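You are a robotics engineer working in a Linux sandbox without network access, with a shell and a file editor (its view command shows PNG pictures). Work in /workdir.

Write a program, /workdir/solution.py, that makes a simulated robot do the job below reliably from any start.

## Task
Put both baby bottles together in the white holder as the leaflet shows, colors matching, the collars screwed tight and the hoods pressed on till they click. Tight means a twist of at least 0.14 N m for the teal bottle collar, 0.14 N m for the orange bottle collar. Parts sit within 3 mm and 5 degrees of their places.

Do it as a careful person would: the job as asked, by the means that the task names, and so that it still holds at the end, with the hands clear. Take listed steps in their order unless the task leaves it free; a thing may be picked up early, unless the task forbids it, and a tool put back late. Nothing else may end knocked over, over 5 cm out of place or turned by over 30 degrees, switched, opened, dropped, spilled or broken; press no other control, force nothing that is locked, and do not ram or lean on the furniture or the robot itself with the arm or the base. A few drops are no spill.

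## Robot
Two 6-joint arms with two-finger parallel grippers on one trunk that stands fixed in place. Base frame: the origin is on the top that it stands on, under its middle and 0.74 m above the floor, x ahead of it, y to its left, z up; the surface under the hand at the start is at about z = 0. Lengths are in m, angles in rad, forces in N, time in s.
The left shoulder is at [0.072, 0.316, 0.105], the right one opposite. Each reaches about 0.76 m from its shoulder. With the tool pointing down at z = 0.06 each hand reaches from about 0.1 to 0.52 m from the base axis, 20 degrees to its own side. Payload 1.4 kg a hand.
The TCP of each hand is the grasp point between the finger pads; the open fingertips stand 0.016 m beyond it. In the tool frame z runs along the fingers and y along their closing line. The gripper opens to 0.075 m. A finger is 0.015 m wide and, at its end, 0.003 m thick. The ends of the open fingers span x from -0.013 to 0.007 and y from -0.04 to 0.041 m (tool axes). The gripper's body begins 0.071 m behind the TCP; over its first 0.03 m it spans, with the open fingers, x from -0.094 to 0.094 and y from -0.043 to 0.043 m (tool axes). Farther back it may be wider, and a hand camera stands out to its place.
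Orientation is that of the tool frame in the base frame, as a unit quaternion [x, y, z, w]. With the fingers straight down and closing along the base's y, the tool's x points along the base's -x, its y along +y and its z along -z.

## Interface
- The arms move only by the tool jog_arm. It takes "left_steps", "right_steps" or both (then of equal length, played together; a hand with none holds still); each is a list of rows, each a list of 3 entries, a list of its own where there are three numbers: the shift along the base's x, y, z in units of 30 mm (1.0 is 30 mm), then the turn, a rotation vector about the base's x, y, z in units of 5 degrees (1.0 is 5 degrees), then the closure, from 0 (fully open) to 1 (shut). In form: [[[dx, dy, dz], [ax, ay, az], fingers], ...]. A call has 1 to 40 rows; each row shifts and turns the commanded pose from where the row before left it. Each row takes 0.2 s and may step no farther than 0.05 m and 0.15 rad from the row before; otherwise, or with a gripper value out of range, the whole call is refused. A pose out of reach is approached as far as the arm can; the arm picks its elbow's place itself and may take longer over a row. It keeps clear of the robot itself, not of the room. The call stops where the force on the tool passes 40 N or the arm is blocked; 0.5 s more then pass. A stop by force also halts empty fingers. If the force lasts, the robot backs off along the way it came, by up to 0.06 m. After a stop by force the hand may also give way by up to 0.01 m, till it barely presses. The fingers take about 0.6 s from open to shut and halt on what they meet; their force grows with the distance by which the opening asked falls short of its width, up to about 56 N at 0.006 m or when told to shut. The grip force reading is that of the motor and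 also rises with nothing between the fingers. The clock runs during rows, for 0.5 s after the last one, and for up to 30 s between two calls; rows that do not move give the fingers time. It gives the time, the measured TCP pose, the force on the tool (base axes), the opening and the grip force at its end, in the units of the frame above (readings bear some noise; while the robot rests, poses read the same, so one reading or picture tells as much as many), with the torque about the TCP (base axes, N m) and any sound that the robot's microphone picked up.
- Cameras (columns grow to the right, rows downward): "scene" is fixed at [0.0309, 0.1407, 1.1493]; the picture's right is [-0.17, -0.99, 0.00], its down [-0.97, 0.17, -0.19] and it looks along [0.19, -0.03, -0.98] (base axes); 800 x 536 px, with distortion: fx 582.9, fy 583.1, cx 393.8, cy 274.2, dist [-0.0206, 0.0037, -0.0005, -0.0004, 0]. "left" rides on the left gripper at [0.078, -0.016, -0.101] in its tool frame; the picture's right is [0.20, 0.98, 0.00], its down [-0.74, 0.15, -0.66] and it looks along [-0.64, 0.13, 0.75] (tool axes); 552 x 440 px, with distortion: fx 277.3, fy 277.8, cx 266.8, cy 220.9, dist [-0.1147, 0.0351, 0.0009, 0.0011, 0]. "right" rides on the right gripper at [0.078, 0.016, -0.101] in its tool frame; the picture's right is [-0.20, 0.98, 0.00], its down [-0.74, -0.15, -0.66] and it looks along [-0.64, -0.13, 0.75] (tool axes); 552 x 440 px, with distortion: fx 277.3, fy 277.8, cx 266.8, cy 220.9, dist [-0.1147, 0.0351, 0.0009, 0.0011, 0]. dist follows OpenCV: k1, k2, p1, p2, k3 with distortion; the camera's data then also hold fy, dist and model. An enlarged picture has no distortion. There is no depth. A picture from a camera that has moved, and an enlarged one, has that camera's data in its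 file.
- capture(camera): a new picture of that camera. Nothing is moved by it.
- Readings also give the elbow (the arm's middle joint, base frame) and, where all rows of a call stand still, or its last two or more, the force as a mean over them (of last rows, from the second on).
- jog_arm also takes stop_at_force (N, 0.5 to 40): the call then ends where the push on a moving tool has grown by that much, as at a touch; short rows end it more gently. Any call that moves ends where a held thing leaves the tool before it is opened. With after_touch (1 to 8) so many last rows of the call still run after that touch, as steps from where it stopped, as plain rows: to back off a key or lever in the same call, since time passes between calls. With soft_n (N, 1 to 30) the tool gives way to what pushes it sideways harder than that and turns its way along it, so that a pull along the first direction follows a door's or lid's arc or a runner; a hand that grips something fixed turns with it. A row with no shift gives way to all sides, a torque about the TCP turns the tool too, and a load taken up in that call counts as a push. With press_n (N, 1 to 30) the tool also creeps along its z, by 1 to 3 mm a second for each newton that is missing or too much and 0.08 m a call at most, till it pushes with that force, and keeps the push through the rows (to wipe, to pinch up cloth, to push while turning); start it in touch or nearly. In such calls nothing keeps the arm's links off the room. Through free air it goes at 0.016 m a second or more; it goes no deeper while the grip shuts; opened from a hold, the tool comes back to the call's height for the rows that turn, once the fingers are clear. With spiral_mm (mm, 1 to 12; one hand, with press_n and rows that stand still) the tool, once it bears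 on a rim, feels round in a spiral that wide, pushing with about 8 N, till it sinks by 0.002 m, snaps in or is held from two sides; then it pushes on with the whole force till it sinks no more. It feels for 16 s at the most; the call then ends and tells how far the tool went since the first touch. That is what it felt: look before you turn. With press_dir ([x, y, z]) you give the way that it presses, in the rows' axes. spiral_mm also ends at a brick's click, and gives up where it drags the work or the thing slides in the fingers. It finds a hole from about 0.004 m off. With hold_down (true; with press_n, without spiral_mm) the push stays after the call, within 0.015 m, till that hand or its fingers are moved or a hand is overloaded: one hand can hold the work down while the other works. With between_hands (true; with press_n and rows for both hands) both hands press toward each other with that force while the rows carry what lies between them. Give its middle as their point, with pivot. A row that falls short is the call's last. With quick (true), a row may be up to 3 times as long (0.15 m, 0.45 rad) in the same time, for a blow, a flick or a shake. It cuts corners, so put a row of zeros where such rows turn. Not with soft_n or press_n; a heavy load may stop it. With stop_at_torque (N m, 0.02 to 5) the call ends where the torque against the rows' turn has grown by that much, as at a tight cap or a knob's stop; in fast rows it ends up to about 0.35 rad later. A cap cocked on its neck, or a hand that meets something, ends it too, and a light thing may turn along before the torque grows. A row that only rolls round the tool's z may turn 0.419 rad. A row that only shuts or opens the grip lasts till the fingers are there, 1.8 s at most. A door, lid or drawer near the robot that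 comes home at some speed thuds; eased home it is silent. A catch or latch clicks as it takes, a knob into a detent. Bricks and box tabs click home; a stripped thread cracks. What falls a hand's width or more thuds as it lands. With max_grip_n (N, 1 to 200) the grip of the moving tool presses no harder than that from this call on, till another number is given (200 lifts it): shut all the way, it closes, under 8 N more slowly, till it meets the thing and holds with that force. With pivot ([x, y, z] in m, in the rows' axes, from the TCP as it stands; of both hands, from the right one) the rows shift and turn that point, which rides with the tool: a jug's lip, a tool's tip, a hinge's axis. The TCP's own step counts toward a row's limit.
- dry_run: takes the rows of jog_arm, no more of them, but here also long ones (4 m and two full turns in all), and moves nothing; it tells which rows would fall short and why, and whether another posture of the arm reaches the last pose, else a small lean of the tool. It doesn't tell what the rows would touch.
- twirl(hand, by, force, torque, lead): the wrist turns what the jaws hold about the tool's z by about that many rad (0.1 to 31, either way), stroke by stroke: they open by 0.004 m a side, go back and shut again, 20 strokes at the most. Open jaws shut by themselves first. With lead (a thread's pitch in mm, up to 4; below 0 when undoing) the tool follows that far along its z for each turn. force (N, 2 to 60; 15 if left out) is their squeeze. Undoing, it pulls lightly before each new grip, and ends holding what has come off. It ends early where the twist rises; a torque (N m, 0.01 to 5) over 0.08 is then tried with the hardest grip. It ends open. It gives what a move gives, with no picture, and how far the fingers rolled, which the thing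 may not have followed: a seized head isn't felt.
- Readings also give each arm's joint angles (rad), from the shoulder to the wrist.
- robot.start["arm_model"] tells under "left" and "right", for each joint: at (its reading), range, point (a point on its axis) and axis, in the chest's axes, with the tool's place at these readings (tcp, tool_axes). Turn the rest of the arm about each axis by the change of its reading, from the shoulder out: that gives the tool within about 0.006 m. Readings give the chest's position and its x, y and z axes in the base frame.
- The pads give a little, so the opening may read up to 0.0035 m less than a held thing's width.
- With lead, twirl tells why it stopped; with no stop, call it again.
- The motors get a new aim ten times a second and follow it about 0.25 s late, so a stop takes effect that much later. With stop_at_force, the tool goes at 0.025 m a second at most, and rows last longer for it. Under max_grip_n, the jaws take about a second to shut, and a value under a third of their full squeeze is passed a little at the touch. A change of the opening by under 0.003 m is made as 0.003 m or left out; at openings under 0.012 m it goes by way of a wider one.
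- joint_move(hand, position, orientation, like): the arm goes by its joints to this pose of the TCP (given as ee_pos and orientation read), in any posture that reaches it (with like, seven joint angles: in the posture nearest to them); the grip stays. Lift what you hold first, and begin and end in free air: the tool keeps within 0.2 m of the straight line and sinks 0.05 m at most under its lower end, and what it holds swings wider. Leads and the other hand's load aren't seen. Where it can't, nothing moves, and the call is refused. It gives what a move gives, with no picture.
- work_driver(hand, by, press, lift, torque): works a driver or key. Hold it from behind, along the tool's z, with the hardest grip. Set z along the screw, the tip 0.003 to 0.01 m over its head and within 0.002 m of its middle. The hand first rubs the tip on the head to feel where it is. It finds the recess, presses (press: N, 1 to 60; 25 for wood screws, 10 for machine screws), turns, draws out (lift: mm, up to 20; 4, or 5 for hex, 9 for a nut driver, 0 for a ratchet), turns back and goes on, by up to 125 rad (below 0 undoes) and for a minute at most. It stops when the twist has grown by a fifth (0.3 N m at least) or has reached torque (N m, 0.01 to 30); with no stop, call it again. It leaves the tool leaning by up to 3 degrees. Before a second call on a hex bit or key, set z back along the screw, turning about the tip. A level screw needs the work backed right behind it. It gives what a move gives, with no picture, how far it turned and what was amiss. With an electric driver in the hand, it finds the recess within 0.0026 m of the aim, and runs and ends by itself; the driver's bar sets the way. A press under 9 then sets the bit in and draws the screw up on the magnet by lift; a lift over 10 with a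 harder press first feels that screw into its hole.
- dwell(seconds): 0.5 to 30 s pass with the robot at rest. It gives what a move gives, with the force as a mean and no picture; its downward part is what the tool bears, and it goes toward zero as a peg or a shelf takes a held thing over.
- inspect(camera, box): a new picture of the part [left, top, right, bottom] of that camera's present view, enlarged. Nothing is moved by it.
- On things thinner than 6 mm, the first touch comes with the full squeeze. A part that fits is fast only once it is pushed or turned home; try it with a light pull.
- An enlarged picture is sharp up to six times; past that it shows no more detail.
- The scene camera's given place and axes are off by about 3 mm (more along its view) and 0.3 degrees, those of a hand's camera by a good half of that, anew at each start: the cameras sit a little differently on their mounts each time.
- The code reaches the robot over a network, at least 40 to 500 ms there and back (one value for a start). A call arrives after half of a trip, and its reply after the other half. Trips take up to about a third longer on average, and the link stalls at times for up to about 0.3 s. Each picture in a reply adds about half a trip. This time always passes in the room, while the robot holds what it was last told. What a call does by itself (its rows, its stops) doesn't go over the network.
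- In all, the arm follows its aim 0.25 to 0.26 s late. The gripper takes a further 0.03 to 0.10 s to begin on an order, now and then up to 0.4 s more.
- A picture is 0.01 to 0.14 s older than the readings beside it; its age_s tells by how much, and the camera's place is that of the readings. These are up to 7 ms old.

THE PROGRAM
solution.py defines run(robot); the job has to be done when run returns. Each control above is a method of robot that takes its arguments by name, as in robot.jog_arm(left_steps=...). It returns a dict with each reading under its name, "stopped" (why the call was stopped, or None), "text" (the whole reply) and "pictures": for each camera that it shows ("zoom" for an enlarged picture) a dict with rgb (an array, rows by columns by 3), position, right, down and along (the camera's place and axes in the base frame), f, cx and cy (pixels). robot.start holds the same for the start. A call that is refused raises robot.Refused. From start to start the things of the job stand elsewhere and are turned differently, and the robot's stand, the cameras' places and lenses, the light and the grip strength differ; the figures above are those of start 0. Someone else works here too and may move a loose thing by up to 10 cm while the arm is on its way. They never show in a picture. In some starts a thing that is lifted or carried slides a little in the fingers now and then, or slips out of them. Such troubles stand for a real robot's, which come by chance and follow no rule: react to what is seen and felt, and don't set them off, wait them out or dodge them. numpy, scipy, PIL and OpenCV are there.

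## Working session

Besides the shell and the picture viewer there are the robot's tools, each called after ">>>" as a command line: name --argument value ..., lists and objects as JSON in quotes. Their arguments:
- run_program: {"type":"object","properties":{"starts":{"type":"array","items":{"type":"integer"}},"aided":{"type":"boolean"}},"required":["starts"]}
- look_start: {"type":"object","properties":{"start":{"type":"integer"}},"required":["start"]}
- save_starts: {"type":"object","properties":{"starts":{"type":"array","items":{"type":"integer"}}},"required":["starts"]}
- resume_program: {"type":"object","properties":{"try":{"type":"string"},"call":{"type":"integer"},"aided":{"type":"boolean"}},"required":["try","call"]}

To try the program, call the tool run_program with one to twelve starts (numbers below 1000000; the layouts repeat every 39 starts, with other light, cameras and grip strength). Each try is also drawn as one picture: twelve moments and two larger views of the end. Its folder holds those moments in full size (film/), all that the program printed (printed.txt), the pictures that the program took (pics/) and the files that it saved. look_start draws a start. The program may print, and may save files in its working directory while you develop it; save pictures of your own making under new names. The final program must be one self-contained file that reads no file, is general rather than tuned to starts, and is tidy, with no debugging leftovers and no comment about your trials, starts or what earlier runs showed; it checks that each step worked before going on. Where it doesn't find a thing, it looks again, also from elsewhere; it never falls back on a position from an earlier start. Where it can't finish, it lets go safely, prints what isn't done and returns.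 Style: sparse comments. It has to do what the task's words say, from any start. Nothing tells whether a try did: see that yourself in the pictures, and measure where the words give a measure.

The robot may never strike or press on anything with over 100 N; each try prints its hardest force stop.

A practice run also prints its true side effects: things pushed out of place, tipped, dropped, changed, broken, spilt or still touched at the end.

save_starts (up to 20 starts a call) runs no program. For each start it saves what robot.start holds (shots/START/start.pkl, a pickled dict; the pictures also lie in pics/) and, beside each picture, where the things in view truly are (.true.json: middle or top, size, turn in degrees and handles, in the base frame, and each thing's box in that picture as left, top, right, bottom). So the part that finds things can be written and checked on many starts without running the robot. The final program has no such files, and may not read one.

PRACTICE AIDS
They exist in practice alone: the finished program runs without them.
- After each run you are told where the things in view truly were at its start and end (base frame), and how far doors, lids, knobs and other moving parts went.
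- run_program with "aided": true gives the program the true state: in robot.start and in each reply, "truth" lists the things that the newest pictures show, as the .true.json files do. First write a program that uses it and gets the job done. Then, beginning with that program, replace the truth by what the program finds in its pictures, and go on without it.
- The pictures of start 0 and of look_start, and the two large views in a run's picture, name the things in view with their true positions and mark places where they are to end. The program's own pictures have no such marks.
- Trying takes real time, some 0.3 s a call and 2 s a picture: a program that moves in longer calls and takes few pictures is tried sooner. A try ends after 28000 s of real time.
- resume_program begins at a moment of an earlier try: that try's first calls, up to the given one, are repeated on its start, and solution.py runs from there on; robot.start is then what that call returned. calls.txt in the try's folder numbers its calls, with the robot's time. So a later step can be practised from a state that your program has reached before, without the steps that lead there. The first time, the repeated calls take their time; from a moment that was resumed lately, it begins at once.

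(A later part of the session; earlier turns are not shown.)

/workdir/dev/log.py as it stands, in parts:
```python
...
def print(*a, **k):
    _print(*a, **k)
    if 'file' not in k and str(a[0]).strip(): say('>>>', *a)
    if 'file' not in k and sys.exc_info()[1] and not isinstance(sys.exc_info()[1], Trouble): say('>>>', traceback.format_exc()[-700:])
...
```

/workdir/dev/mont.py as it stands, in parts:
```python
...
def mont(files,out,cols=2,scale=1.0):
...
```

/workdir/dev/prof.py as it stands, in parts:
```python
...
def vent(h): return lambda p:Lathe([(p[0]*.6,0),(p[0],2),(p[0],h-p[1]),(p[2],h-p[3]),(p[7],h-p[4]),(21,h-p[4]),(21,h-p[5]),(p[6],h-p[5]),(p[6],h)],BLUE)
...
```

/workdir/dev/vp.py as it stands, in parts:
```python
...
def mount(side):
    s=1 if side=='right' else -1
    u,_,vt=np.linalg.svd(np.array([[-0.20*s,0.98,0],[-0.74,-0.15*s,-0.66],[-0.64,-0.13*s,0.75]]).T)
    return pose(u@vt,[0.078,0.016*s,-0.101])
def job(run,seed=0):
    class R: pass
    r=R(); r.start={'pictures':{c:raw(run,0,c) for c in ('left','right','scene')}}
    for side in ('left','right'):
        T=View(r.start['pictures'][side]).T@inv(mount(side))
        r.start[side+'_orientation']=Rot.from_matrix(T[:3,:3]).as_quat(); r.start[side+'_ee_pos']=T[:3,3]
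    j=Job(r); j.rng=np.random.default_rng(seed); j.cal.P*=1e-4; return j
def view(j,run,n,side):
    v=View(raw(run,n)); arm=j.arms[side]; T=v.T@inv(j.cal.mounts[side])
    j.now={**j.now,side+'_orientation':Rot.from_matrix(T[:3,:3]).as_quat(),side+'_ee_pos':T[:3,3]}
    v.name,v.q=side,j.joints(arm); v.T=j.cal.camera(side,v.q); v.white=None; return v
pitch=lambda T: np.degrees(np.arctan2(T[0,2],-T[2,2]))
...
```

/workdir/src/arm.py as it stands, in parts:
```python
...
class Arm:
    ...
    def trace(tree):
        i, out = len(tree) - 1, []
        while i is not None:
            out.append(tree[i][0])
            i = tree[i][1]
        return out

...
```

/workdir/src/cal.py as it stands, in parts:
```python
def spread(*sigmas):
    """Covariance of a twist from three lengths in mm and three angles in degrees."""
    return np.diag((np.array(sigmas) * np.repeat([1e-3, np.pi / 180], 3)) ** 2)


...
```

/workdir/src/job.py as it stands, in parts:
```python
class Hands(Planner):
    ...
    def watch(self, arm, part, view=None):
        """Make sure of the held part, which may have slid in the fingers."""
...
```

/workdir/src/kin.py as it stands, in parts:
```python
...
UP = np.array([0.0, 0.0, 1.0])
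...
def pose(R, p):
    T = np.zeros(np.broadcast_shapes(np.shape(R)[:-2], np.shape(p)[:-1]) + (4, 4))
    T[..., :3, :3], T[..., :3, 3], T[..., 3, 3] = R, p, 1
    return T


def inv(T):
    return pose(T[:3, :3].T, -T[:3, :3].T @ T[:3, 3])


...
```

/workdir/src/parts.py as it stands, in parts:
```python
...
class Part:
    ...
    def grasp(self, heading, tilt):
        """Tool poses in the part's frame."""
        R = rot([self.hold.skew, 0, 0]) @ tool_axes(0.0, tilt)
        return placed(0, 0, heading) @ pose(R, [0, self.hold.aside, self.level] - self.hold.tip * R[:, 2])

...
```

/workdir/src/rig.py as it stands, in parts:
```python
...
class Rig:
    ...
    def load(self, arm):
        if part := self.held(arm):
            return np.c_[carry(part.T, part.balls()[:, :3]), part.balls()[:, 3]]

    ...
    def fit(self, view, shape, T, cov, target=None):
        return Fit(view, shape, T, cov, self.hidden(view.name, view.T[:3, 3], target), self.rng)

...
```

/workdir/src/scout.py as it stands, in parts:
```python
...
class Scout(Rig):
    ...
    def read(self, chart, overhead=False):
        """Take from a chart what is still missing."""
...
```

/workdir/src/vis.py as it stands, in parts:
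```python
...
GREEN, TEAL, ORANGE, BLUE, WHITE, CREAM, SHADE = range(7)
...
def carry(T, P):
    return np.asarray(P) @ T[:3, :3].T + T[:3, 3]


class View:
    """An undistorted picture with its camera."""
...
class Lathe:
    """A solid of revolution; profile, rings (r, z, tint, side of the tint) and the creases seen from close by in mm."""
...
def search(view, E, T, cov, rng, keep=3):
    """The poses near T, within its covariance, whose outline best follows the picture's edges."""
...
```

View /tmp/m1.png

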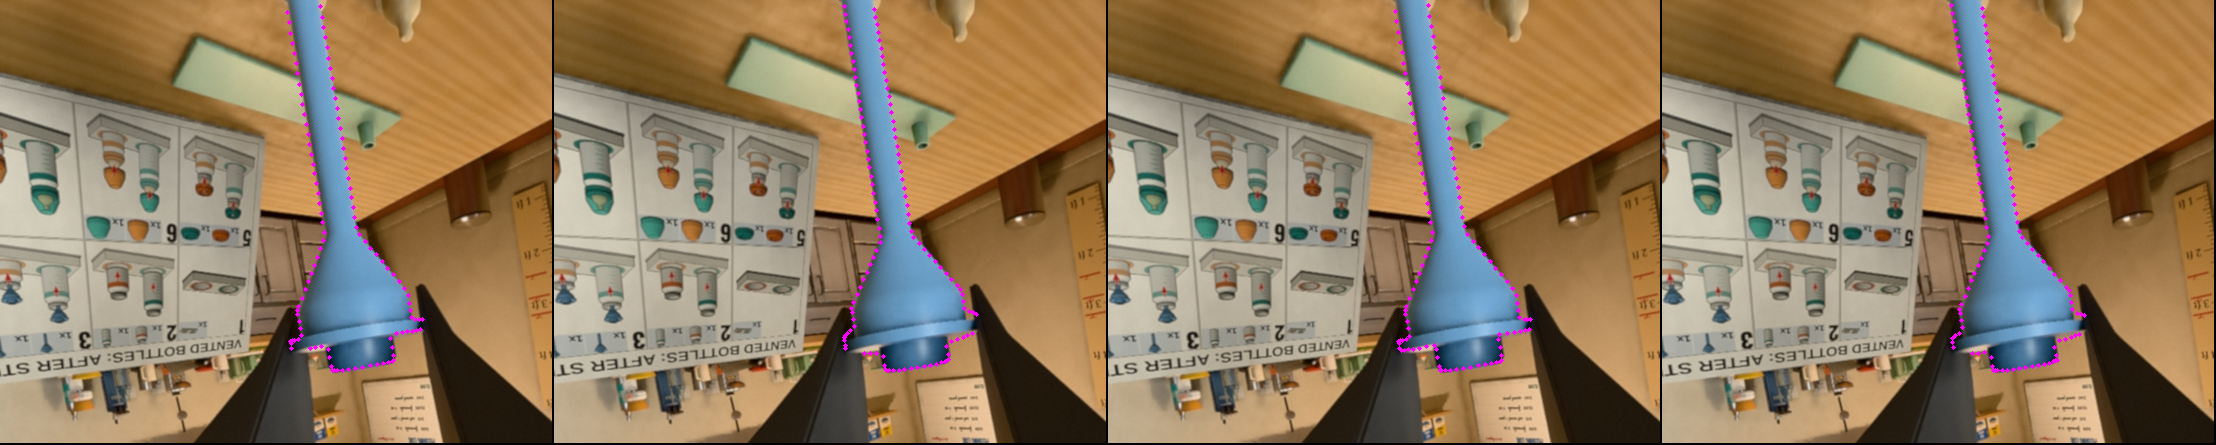

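```bash
cd /workdir && cp -r src src_old8 && nproc && cat > dev/vq.py <<'E'
exec(open('dev/vp.py').read().split("\nif __name__")[0])
import re,multiprocessing as mp,pickle
def cases():
    out=[]
    for f in sorted(glob.glob('runs/0[34]*/trace.txt')):
        if f<'runs/036': continue
        run=f.split('/')[1]
        P=sorted({int(os.path.basename(p).split('_')[0]) for p in glob.glob(f'runs/{run}/pics/*.png')}-{0})
        cur=[]
        for l in open(f):
            if re.search(r' take [LR] ',l): cur=[]
            m=re.search(r'see (tall|short) vent v(\d+) (\w) True.* in\(([-\d.,]+)\) (-?\d+)',l)
            if m and int(m[2])<=len(P): cur.append((m[1],P[int(m[2])-1],'left' if m[3]=='l' else 'right',eval(m[4]),int(m[5]),l.strip()))
            if re.search(r' place [LR] \w+ vent',l): placed_=True; out.append((run,cur))
    return [(r,c[:3]) for r,c in out if len(c)>=3]
def shapes(h):
    P=[(3, 0), (5, 2), (5, h - 41), (17.4, h - 20), (17.4, h - 11), (21, h - 11), (21, h - 8), (10, h - 8), (10, h)]
    return {'plain':Lathe(P,BLUE),'top':Lathe(P,BLUE,[],[(21,h-8)]),'both':Lathe(P,BLUE,[],[(21,h-8),(21,h-11)]),'all':Lathe(P,BLUE,[],[(21,h-8),(21,h-11),(10,h)])}
def one(case):
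    run,C=case; j=job(run); out={}
    size=C[0][0]; vent=j.stacks[size=='tall'].parts[1]; arm=j.arms[C[0][2]]; arm.opening=0.041
    V=[view(j,run,c[1],c[2]) for c in C]
    for name,shape in shapes(141 if size=='tall' else 91).items():
        vent.shape=shape; R=[]
        for c,v in zip(C,V):
            v=view(j,run,c[1],c[2]); r=[]
            for d in (-6,0,6):
                z=np.array([np.sin(np.radians(c[4]+d)),0,-np.cos(np.radians(c[4]+d))])
                vent.hand,vent.T,vent.cov=arm,pose(np.stack([np.cross([0,1,0],z),[0,1,0],z],1),np.array(c[3])/1000-vent.level*z),vent.spread(.7,.4,.7,.5,1.2)
                try: j.watch(arm,vent,v); r.append(pitch(vent.T))
                except Trouble: r.append(np.nan)
            R.append(r)
        out[name]=np.array(R)
    return run,size,[c[4] for c in C],out
if __name__=='__main__':
    C=cases(); print(len(C))
    with mp.Pool(4) as p: R=p.map(one,C)
    pickle.dump(R,open('/tmp/vq.pkl','wb'))
    for size in ('tall','short'):
        for name in R[0][3]:
            A=np.array([r[3][name] for r in R if r[1]==size])
            own=np.ptp(A,axis=2); mid=A[:,:,1]; ref=np.nanmedian(mid,1)[:,None,None]; e=np.abs(A-ref)
            print(size,name,len(A),'nan',np.isnan(A).sum(),'spread med/90',np.nanpercentile(own,[50,90]),'err 50/90/97',np.nanpercentile(e,[50,90,97]),'>4:',(e>4).mean().round(3),'mid 2-3',np.nanpercentile(np.abs(mid[:,1]-mid[:,2]),[50,90,100]),'vs log',np.nanmedian(mid-np.array([r[2] for r in R if r[1]==size])).round(1))
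E
time OMP_NUM_THREADS=1 python dev/vq.py
```

```text
2
18
tall plain 9 nan 0 spread med/90 [4.6 7.8] err 50/90/97 [0.9 4.  5.2] >4: 0.111 mid 2-3 [1.  1.5 1.9] vs log -0.0
tall top 9 nan 0 spread med/90 [4.  7.7] err 50/90/97 [0.9 3.7 4.1] >4: 0.037 mid 2-3 [0.7 1.3 1.3] vs log -0.1
tall both 9 nan 0 spread med/90 [3.5 5.7] err 50/90/97 [1.  3.3 3.9] >4: 0.037 mid 2-3 [0.6 1.2 1.2] vs log -0.0
tall all 9 nan 0 spread med/90 [2.9 6.1] err 50/90/97 [0.7 3.2 4. ] >4: 0.037 mid 2-3 [0.5 1.  1.1] vs log -0.0
short plain 9 nan 0 spread med/90 [3.2 6.5] err 50/90/97 [1.7 3.7 5.5] >4: 0.086 mid 2-3 [0.7 1.7 2.3] vs log 0.1
short top 9 nan 0 spread med/90 [2.7 6.5] err 50/90/97 [0.7 3.4 4.1] >4: 0.037 mid 2-3 [0.4 1.1 1.2] vs log -0.1
short both 9 nan 0 spread med/90 [2.4 5.8] err 50/90/97 [0.7 3.2 3.6] >4: 0.012 mid 2-3 [0.4 1.2 1.3] vs log -0.0
short all 9 nan 0 spread med/90 [2.5 5.5] err 50/90/97 [0.6 2.9 3.5] >4: 0.012 mid 2-3 [0.4 1.1 1.2] vs log 0.1
real	0m40.373s
user	1m12.401s
sys	0m3.224s
```

```bash
cd /workdir && ls -d runs/*/pics | wc -l; df -h /workdir | tail -1; cat > dev/vq2.py <<'E'
exec(open('dev/vq.py').read().split("\nif __name__")[0])
def clean_cases():
    out=[]
    for d in sorted(glob.glob('runs/04[0-57]_*/pics')):
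        run=d.split('/')[1]
        F=sorted(((int(os.path.basename(p).split('_')[0]),os.path.basename(p).split('_')[1][:-4]) for p in glob.glob(d+'/*.png')))
        for i,(n,c) in enumerate(F):
            if n>130 and c in('left','right') and F[i+1][1]=='zoom' and F[i-1][0]==n-1: out.append((run,c,[F[i-2][0],F[i-1][0],F[i+2][0]]))
    return out
def prep(case):
    run,side,N=case; j=job(run); arm=j.arms[side]; arm.opening=0.041; C=[]
    if any(json.load(open(glob.glob(f'runs/{run}/pics/{n:03d}_*.json')[0]))['position'][2]>0.6 for n in N): return
    size='tall' if (View(raw(run,N[1])).T@inv(mount(side)))[2,3]>0.265 else 'short'
    vent=j.stacks[size=='tall'].parts[1]; vent.shape=shapes(141 if size=='tall' else 91)['all']
    v=view(j,run,N[0],side); M=j.cal.mounts[side]
    f=max((j.fit(v,vent.shape,inv(M)@inv(vent.grasp(0.,np.radians(l))),vent.spread(2,1,2,1,6),vent) for l in range(20,100,10)),key=lambda f:f.quality)
    if f.quality<0.55: return
    T=M@f.T
    return one((run,[(size,n,side,carry(T,vent.level*UP)*1000,pitch(T)) for n in N]))
if __name__=='__main__':
    C=clean_cases(); print(len(C))
    with mp.Pool(2) as p: R=[r for r in p.map(prep,C) if r]
    pickle.dump(R,open('/tmp/vq2.pkl','wb'))
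    for r in R:
        if r[1]=='tall': print(r[0][4:],'%.0f'%r[2][0],*[k[0]+' '+' '.join('/'.join('%.0f'%-x for x in row) for row in r[3][k]) for k in ('plain','all')],sep=' | ')
    for size in ('tall','short'):
        for name in R[0][3]:
            A=np.array([r[3][name] for r in R if r[1]==size])
            own=np.ptp(A,axis=2); mid=A[:,:,1]; ref=np.nanmedian(mid,1)[:,None,None]; e=np.abs(A-ref)
            print(size,name,len(A),'nan',np.isnan(A).sum(),'spread med/90',np.nanpercentile(own,[50,90]),'err 50/90/97',np.nanpercentile(e,[50,90,97]),'>4:',(e>4).mean().round(3),'mid 2-3',np.nanpercentile(np.abs(mid[:,1]-mid[:,2]),[50,90,100]))
E
time OMP_NUM_THREADS=1 python dev/vq2.py 2>&1 | tail -50
```

```text
29
/dev/vda        252G  5.5G   76G   7% /
31
start149 | -89 | p 93/89/86 93/89/85 94/89/85 | a 93/89/90 93/89/85 94/90/92
start150 | -88 | p 92/88/84 91/88/83 93/89/85 | a 92/88/84 92/88/84 93/89/85
start151 | -80 | p 84/80/77 83/80/77 84/81/81 | a 83/80/77 83/80/77 84/81/77
start152 | -61 | p 65/61/58 65/61/58 65/62/62 | a 64/61/58 64/61/59 64/61/59
start153 | -69 | p 72/68/65 70/69/69 70/69/69 | a 71/69/66 69/68/68 69/69/69
start154 | -62 | p 65/62/59 64/61/58 64/61/58 | a 64/62/59 61/61/58 64/61/59
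start155 | -51 | p 55/51/54 53/50/47 56/50/45 | a 53/50/48 50/50/48 50/50/48
start156 | -51 | p 55/51/53 49/50/47 56/51/55 | a 55/50/48 50/50/48 50/50/48
start157 | -89 | p 93/89/85 93/89/85 93/89/84 | a 93/89/86 93/89/86 94/90/92
start158 | -62 | p 65/61/58 62/61/60 61/61/60 | a 64/61/59 61/60/60 61/60/60
start159 | -89 | p 93/89/85 88/89/85 93/89/83 | a 93/89/86 93/89/85 94/90/85
start160 | -53 | p 56/53/51 57/54/47 nan/nan/nan | a 53/53/51 56/51/49 98/nan/nan
start160 | -55 | p 58/55/51 59/55/51 59/55/50 | a 57/55/52 58/55/55 58/55/55
start161 | -52 | p 55/52/49 51/52/49 51/51/48 | a 54/52/52 51/51/49 51/52/49
start163 | -89 | p 93/89/85 93/89/86 94/89/91 | a 93/89/86 93/90/86 94/90/92
start164 | -54 | p 57/54/51 57/53/50 56/54/51 | a 56/53/51 53/53/51 53/53/51
start165 | -71 | p 75/71/68 75/72/66 75/72/72 | a 74/72/69 74/71/69 74/72/69
start166 | -61 | p 64/61/59 64/61/58 65/62/63 | a 64/61/59 64/61/59 65/61/59
start167 | -92 | p 91/92/87 96/92/88 89/91/87 | a 96/92/88 96/91/88 97/93/88
start168 | -62 | p 65/62/58 65/62/59 61/62/58 | a 64/61/59 62/61/59 62/61/59
tall plain 20 nan 3 spread med/90 [6.3 8.6] err 50/90/97 [2.8 4.3 5.4] >4: 0.167 mid 2-3 [0.4 0.8 1.1]
tall top 20 nan 2 spread med/90 [5.7 7.8] err 50/90/97 [2.3 4.  4.6] >4: 0.1 mid 2-3 [0.3 0.5 0.8]
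tall both 20 nan 2 spread med/90 [5.5 7.7] err 50/90/97 [2.2 3.9 4.5] >4: 0.067 mid 2-3 [0.3 0.8 1.7]
tall all 20 nan 2 spread med/90 [5.3 7.8] err 50/90/97 [2.2 3.9 4.5] >4: 0.067 mid 2-3 [0.3 0.6 1.3]
short plain 11 nan 0 spread med/90 [5.7 8.2] err 50/90/97 [2.6 3.9 4.8] >4: 0.071 mid 2-3 [0.2 1.  1.9]
short top 11 nan 0 spread med/90 [5.2 6.5] err 50/90/97 [2.3 3.5 3.9] >4: 0.03 mid 2-3 [0.2 1.4 1.4]
short both 11 nan 0 spread med/90 [5.1 6.5] err 50/90/97 [2.2 3.2 3.5] >4: 0.01 mid 2-3 [0.2 0.6 0.7]
short all 11 nan 0 spread med/90 [4.8 6.2] err 50/90/97 [2.1 3.1 3.5] >4: 0.0 mid 2-3 [0.2 0.5 0.8]
real	0m57.299s
user	1m44.977s
sys	0m4.514s
```

```bash
cd /workdir && cat > dev/vq3.py <<'E'
exec(open('dev/vq2.py').read().split("\nif __name__")[0])
def wide(case):
    run,side,N=case; j=job(run); arm=j.arms[side]; arm.opening=0.041; C=[]
    if any(json.load(open(glob.glob(f'runs/{run}/pics/{n:03d}_*.json')[0]))['position'][2]>0.6 for n in N): return
    size='tall' if (View(raw(run,N[1])).T@inv(mount(side)))[2,3]>0.265 else 'short'
    vent=j.stacks[size=='tall'].parts[1]; S=shapes(141 if size=='tall' else 91)
    v=view(j,run,N[0],side); M=j.cal.mounts[side]
    f=max((j.fit(v,S['all'],inv(M)@inv(vent.grasp(0.,np.radians(l))),vent.spread(2,1,2,1,6),vent) for l in range(20,100,10)),key=lambda f:f.quality)
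    if f.quality<0.55: return
    T=f.T; out={k:[] for k in S}; Q={k:[] for k in S}
    for n in N:
        v=view(j,run,n,side)
        for k in S:
            F=[j.fit(v,S[k],T,vent.spread(4,.8,4,1.6,8),vent) for _ in range(4)]
            out[k].append([pitch(M@g.T) for g in F]); Q[k].append([g.quality for g in F])
    return run,size,out,Q
if __name__=='__main__':
    C=clean_cases()+[(r,c[0][2],[x[1] for x in c]) for r,c in cases()]
    with mp.Pool(2) as p: R=[r for r in p.map(wide,C) if r]
    for r in R:
        if '160' in r[0]: print(r[0],*[k+' '+' '.join('/'.join('%.0f'%-x for x in row) for row in r[2][k]) for k in r[2]],sep='\n  ')
    R=[r for r in R if np.ptp(r[2]['all'])<20]
    for size in ('tall','short'):
        for k in R[0][2]:
            A=np.array([r[2][k] for r in R if r[1]==size]); q=np.array([r[3][k] for r in R if r[1]==size])
            ref=np.median(np.array([[r[2][m] for m in r[2]] for r in R if r[1]==size]).reshape(len(A),-1),1)[:,None,None]; e=np.abs(A-ref)
            print(size,k,len(A),'err 50/90/97/100',np.percentile(e,[50,90,97,100]),'>3:',(e>3).mean().round(3),'q 0/5/50',100*np.percentile(q,[0,5,50]))
E
time OMP_NUM_THREADS=1 python dev/vq3.py 2>&1 | tail -50
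```

```text
047_start160
  plain 72/72/72/72 72/72/72/72 72/72/72/72
  top 72/72/72/72 71/71/71/71 72/72/72/72
  both 72/72/72/72 71/71/71/71 71/71/71/71
  all 72/72/72/72 71/71/71/71 71/71/71/71
047_start160
  plain 53/53/53/53 49/44/49/50 70/65/64/70
  top 53/53/53/53 50/53/50/50 56/60/60/60
  both 53/53/53/53 50/50/50/50 59/60/60/63
  all 53/53/53/53 50/50/50/50 64/64/64/64
047_start160
  plain 53/53/53/55 56/56/56/56 56/56/56/56
  top 55/55/55/55 56/56/56/56 56/56/56/56
  both 55/55/55/55 55/55/55/55 56/56/56/56
  all 55/55/55/55 55/55/55/55 56/56/56/56
tall plain 29 err 50/90/97/100 [ 0.7  1.8  5.4 16.6] >3: 0.069 q 0/5/50 [28.2 57.3 90.7]
tall top 29 err 50/90/97/100 [0.4 1.6 3.  6.4] >3: 0.034 q 0/5/50 [19.6 61.1 91. ]
tall both 29 err 50/90/97/100 [0.3 2.1 3.1 9.9] >3: 0.04 q 0/5/50 [23.5 63.7 89.6]
tall all 29 err 50/90/97/100 [ 0.2  2.   3.1 10.5] >3: 0.034 q 0/5/50 [28.7 63.7 89.8]
short plain 20 err 50/90/97/100 [0.6 2.  3.8 5.3] >3: 0.042 q 0/5/50 [46.7 57.8 82.2]
short top 20 err 50/90/97/100 [0.3 1.4 2.4 4. ] >3: 0.025 q 0/5/50 [50.7 59.2 82.1]
short both 20 err 50/90/97/100 [0.3 1.3 2.8 4. ] >3: 0.025 q 0/5/50 [52.9 62.8 83.4]
short all 20 err 50/90/97/100 [0.3 1.3 2.8 3.8] >3: 0.021 q 0/5/50 [53.6 63.5 81.6]
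real	1m12.108s
user	2m2.905s
sys	0m3.376s
```

```bash
cd /workdir && ./pv 047_start168 10 190 100 470 && cp /tmp/m.png /tmp/m1.png; ./pv 047_start164 10 190 250 430 && cp /tmp/m.png /tmp/m2.png
```

```text
(no output)
```

View /tmp/m1.png

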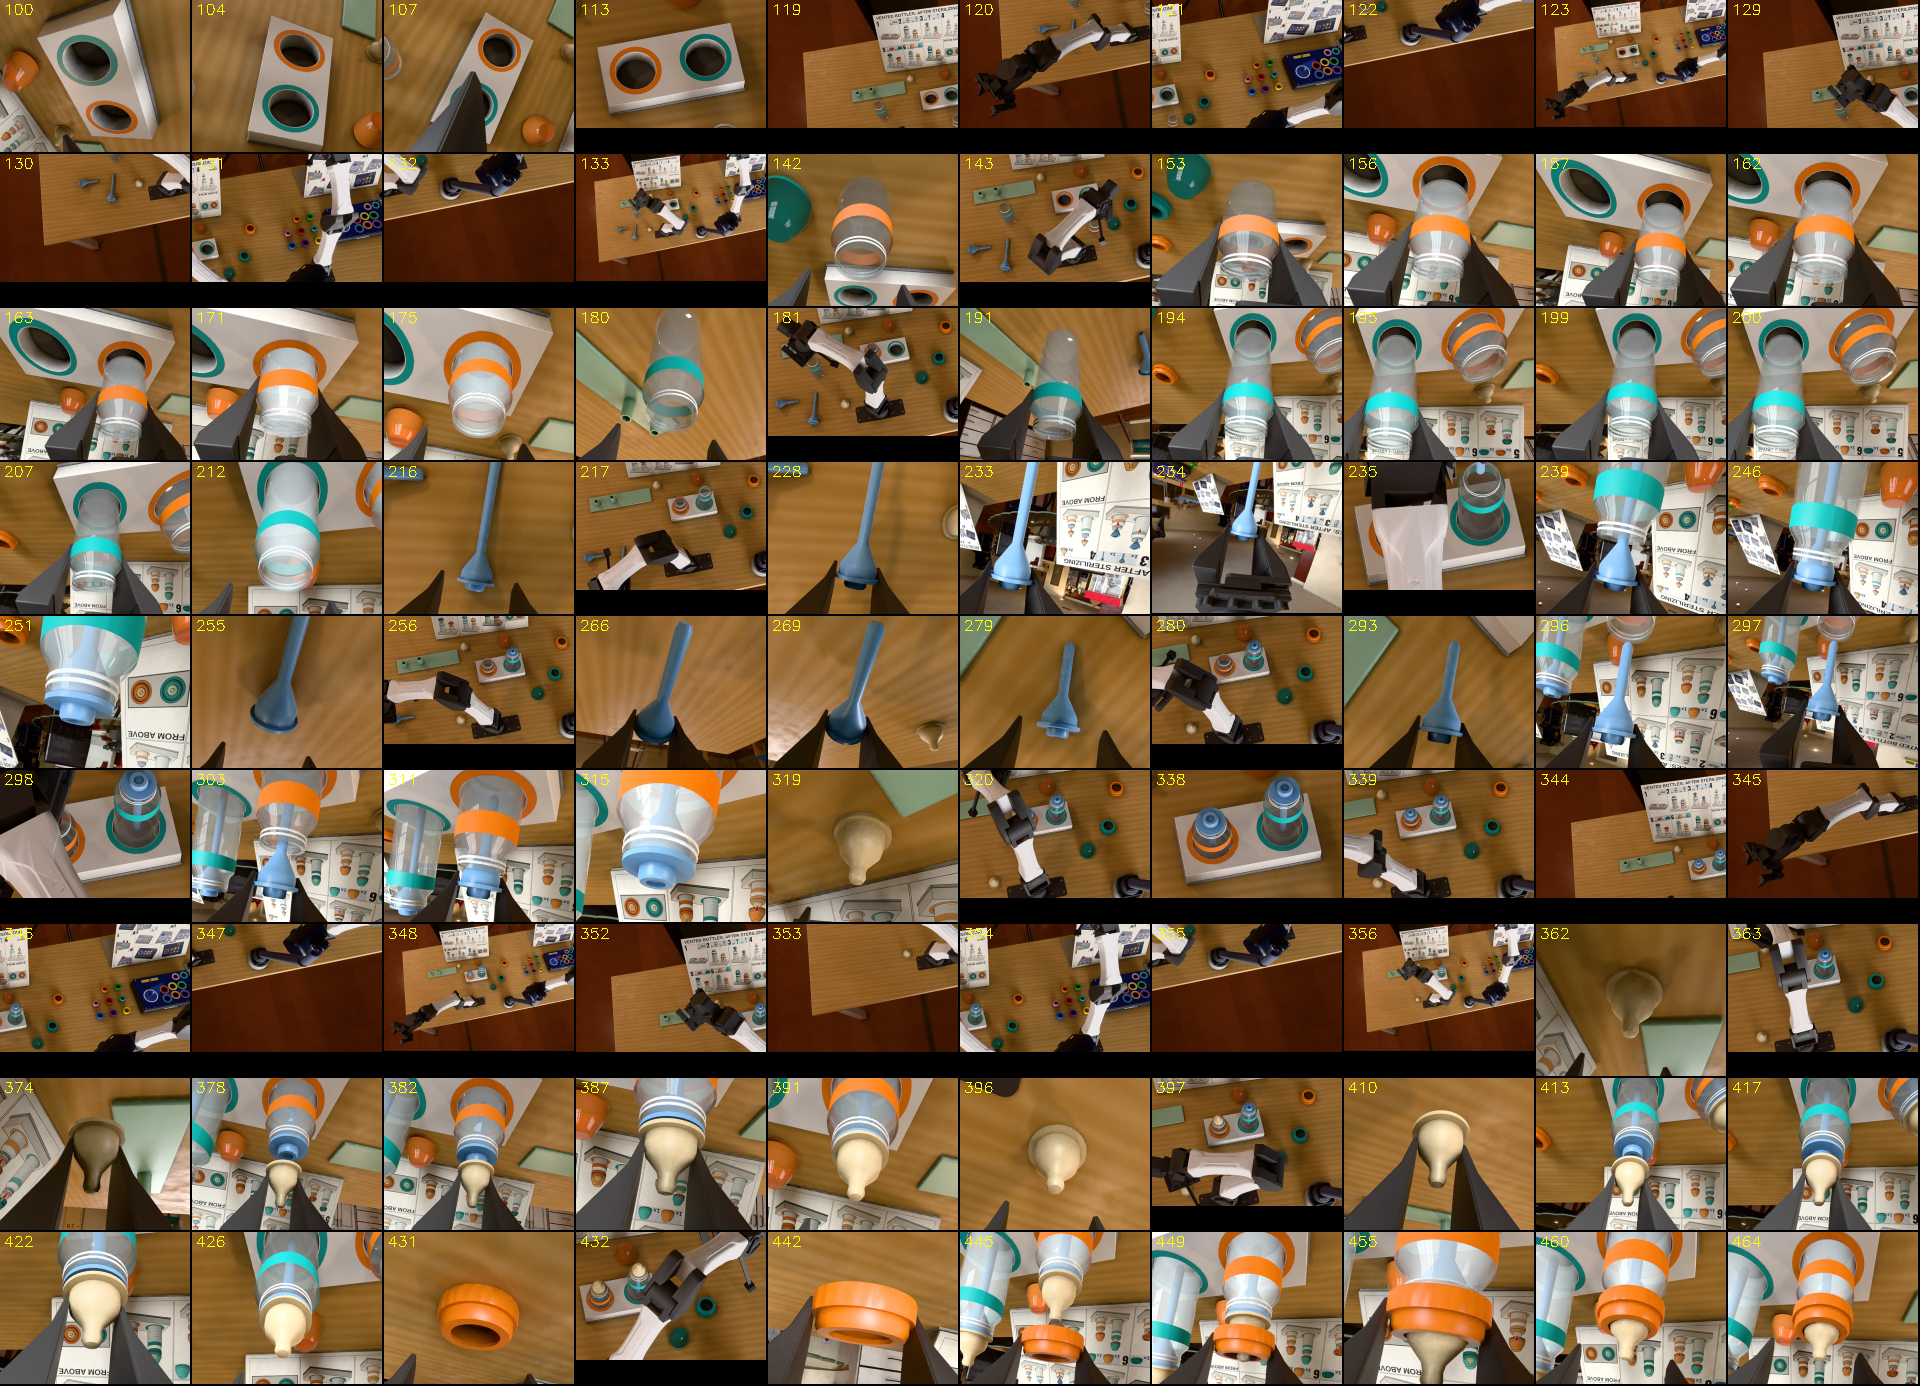

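View /tmp/m2.png

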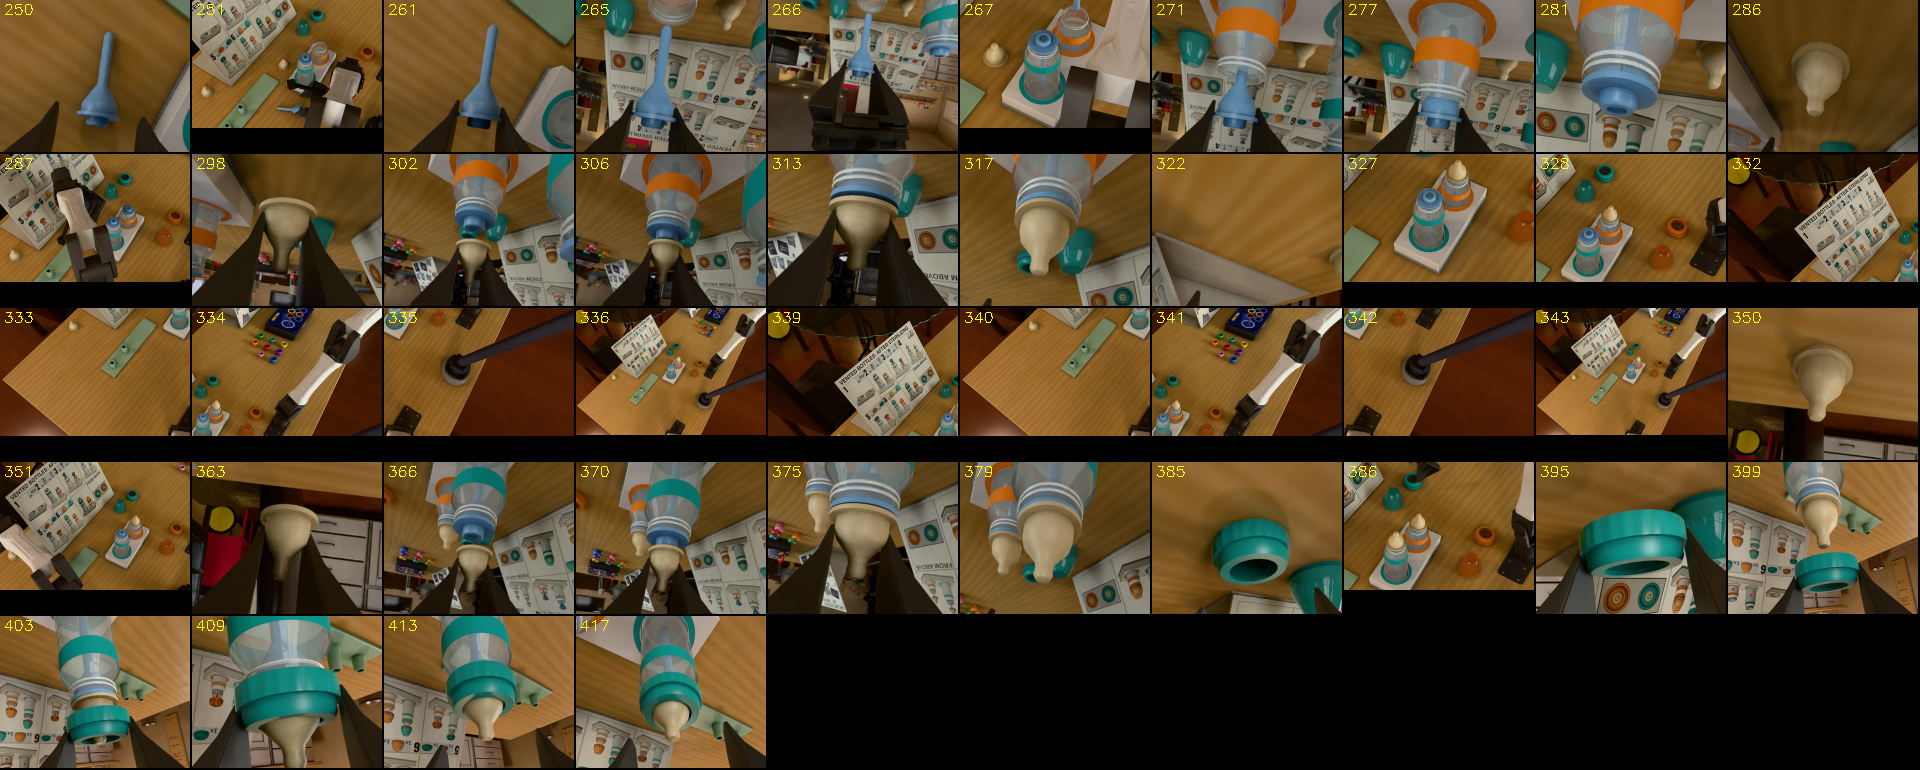

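```bash
cd /workdir && ./pv 047_start168 10 190 0 113 && cp /tmp/m.png /tmp/m1.png; sed -n 1,120p runs/047_start168/calls.txt | sed 's/ s jog_arm/j/; s/ s dwell/d/; s/ s inspect/I/; s/ s capture/C/' | tr '\n' ';'
```

```text
1 0.8j;2 1.6j;3 4.9j;4 8.1j;5 12.2j;6 13.0j;7 13.8j;8 17.9j;9 19.1d;10 19.2I;11 19.5I;12 19.7I;13 20.0I;14 20.2C;15 29.6j;16 33.6j;17 34.5j;18 37.5j;19 38.4j;20 39.6d;21 39.7I;22 45.1j;23 46.4d;24 46.5I;25 55.3j;26 57.0j;27 58.2d;28 58.3I;29 66.7j;30 68.0d;31 68.1I;32 74.1j;33 75.3d;34 75.4I;35 81.4j;36 82.6d;37 82.7I;38 85.7j;39 86.6j;40 87.5j;41 88.3j;42 89.2j;43 94.0j;44 95.5j;45 96.3j;46 97.5d;47 97.7I;48 98.6j;49 103.3j;50 104.6d;51 104.7I;52 113.5j;53 114.3j;54 115.6d;55 115.7I;56 123.5j;57 124.7d;58 124.8I;59 130.2j;60 131.4d;61 131.6I;62 137.6j;63 138.8d;64 138.9I;65 141.1j;66 142.3d;67 142.4I;68 146.0j;69 151.2j;70 152.4d;71 152.5I;72 156.9j;73 158.2d;74 158.3I;75 166.1j;76 167.3d;77 167.4I;78 171.6j;79 172.8d;80 173.0I;81 179.0j;82 180.2d;83 180.3I;84 182.7j;85 183.9d;86 184.1I;87 187.2j;88 188.1j;89 192.9j;90 194.2d;91 194.3I;92 197.2j;93 198.1j;94 202.2j;95 203.4d;96 203.5I;97 203.7I;98 203.9I;99 204.2I;100 204.4C;101 209.1j;102 215.6j;103 216.5j;104 217.8d;105 217.9I;106 218.1I;107 218.3I;108 218.6I;109 218.8C;110 235.6j;111 238.8j;112 239.7j;113 240.8j;114 241.7j;115 244.8j;116 246.0d;117 246.1I;118 246.4I;119 247.8j;120 249.4j;
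```

View /tmp/m1.png

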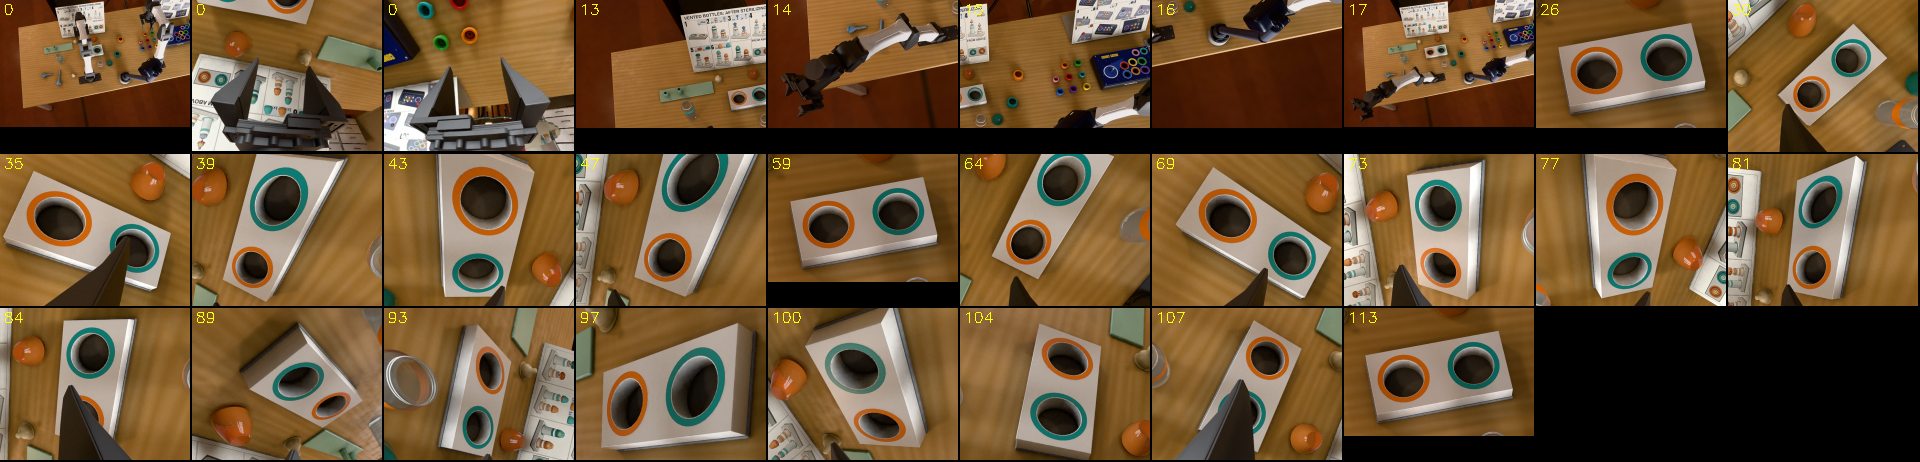

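```bash
cd /workdir && python - <<'E'
import sys,glob,cv2
sys.path.insert(0,'dev'); from mont import mont
ims=[cv2.imread(f) for f in sorted(glob.glob('runs/047_start168/film/*.png'))[:6]]
print(sorted(glob.glob('runs/047_start168/film/*.png'))[:6])
mont(ims,'/tmp/m2.png',3)
E
grep -l "does not get there" runs/0[34]*/printed.txt
```

```text
['runs/047_start168/film/00_0s.png', 'runs/047_start168/film/01_38s.png', 'runs/047_start168/film/02_87s.png', 'runs/047_start168/film/03_138s.png', 'runs/047_start168/film/04_203s.png', 'runs/047_start168/film/05_263s.png']
runs/033_start106/printed.txt
runs/037_start116/printed.txt
runs/038_start125/printed.txt
runs/046_start196/printed.txt
runs/047_start168/printed.txt
```

View /tmp/m2.png

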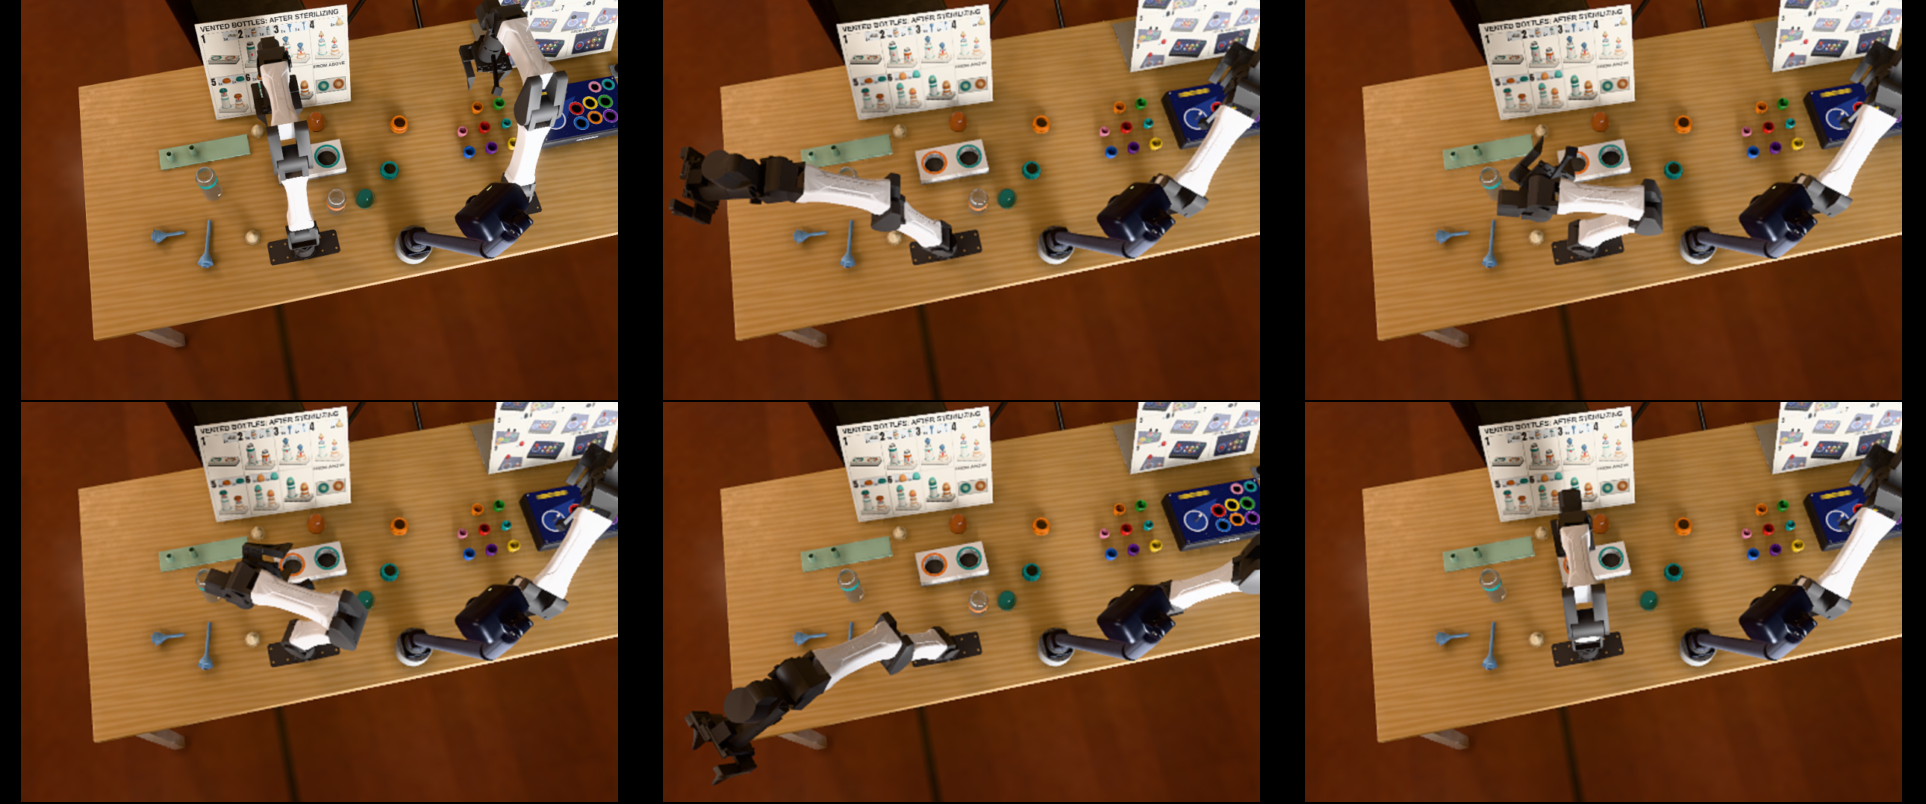

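```bash
cd /workdir && for r in 037_start116 038_start125 046_start196; do echo == $r; grep -B5 "does not get there" runs/$r/trace.txt | cut -c1-150; done; sed -n 200,260p src/arm.py
```

```text
== 037_start116
  51  119   holder v16 r True  q0.98/0.79 s5 (283,12) err(-2,-4)
  54  126   holder v17 r True  q0.99/0.96 s0 (283,12) err(-2,-4)
  54  126   -> True
  58  132  holder v18 s True  q1.00/1.00 s0 (283,12) err(-2,-4)
  58  132  overview
  61  138 >>> Trouble: the arm does not get there
== 038_start125
  55  143   holder v17 r True  q1.00/0.78 s5 (305,-97) err(4,4)
  58  148   holder v18 r True  q1.00/1.00 s5 (305,-97) err(4,4)
  58  148   -> True
  61  154  holder v19 s True  q0.99/1.00 s0 (305,-97) err(4,4)
  61  154  overview
  65  165 >>> Trouble: the arm does not get there
== 046_start196
  55  128   holder v18 r True  q0.94/0.64 s4 (202,-141) err(3,3)
  55  128   -> True
  58  134  holder v19 s True  q1.00/1.00 s0 (203,-141) err(4,3)
  58  134  overview
  67  144   leaflets scene ['1.78(600,-60)', '1.35(610,-992)'] (596,-65)
  71  162 >>> Trouble: the arm does not get there
        return (room(Q) >= need) & (arm.freedom(Q) >= np.minimum(0.02, (cramped + 0.2 * away).min(1)))

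    def clear(a, b):
        return ok(between(a, b)).all()

    def grow(tree, target):
        i = int(np.argmin(np.linalg.norm((np.array([q for q, _ in tree]) - target) * LEVER, axis=1)))
        Q = between(tree[i][0], target)
        good = ok(Q)
        n = len(Q) if good.all() else int(np.argmin(good))
        for k in sorted({*range(5, n, 5), n - 1} if n > 1 else ()):
            tree.append((Q[k], i))
            i = len(tree) - 1
        return n == len(Q), n > 1

    def trace(tree):
        i, out = len(tree) - 1, []
        while i is not None:
            out.append(tree[i][0])
            i = tree[i][1]
        return out

    if clear(start, goal):
        return [start, goal]
    trees = [[(start, None)], [(goal, None)]]
    for i in range(500):
        a, b = trees[i % 2], trees[1 - i % 2]
        target = start + (goal - start) * rng.uniform(0, 1) + rng.normal(0, 0.2 + i / 400, 6) - [0, 0.25, 0.25, 0, 0, 0]
        if grow(a, np.clip(target, arm.kin.LO, arm.kin.HI))[1] and grow(b, a[-1][0])[0]:
            path = trace(trees[0])[::-1] + trace(trees[1])
            out, k = [start], 0
            while k < len(path) - 1:
                k = next((j for j in range(len(path) - 1, k + 1, -1) if clear(path[k], path[j])), k + 1)
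                out.append(path[k])
            return out
    return None
```

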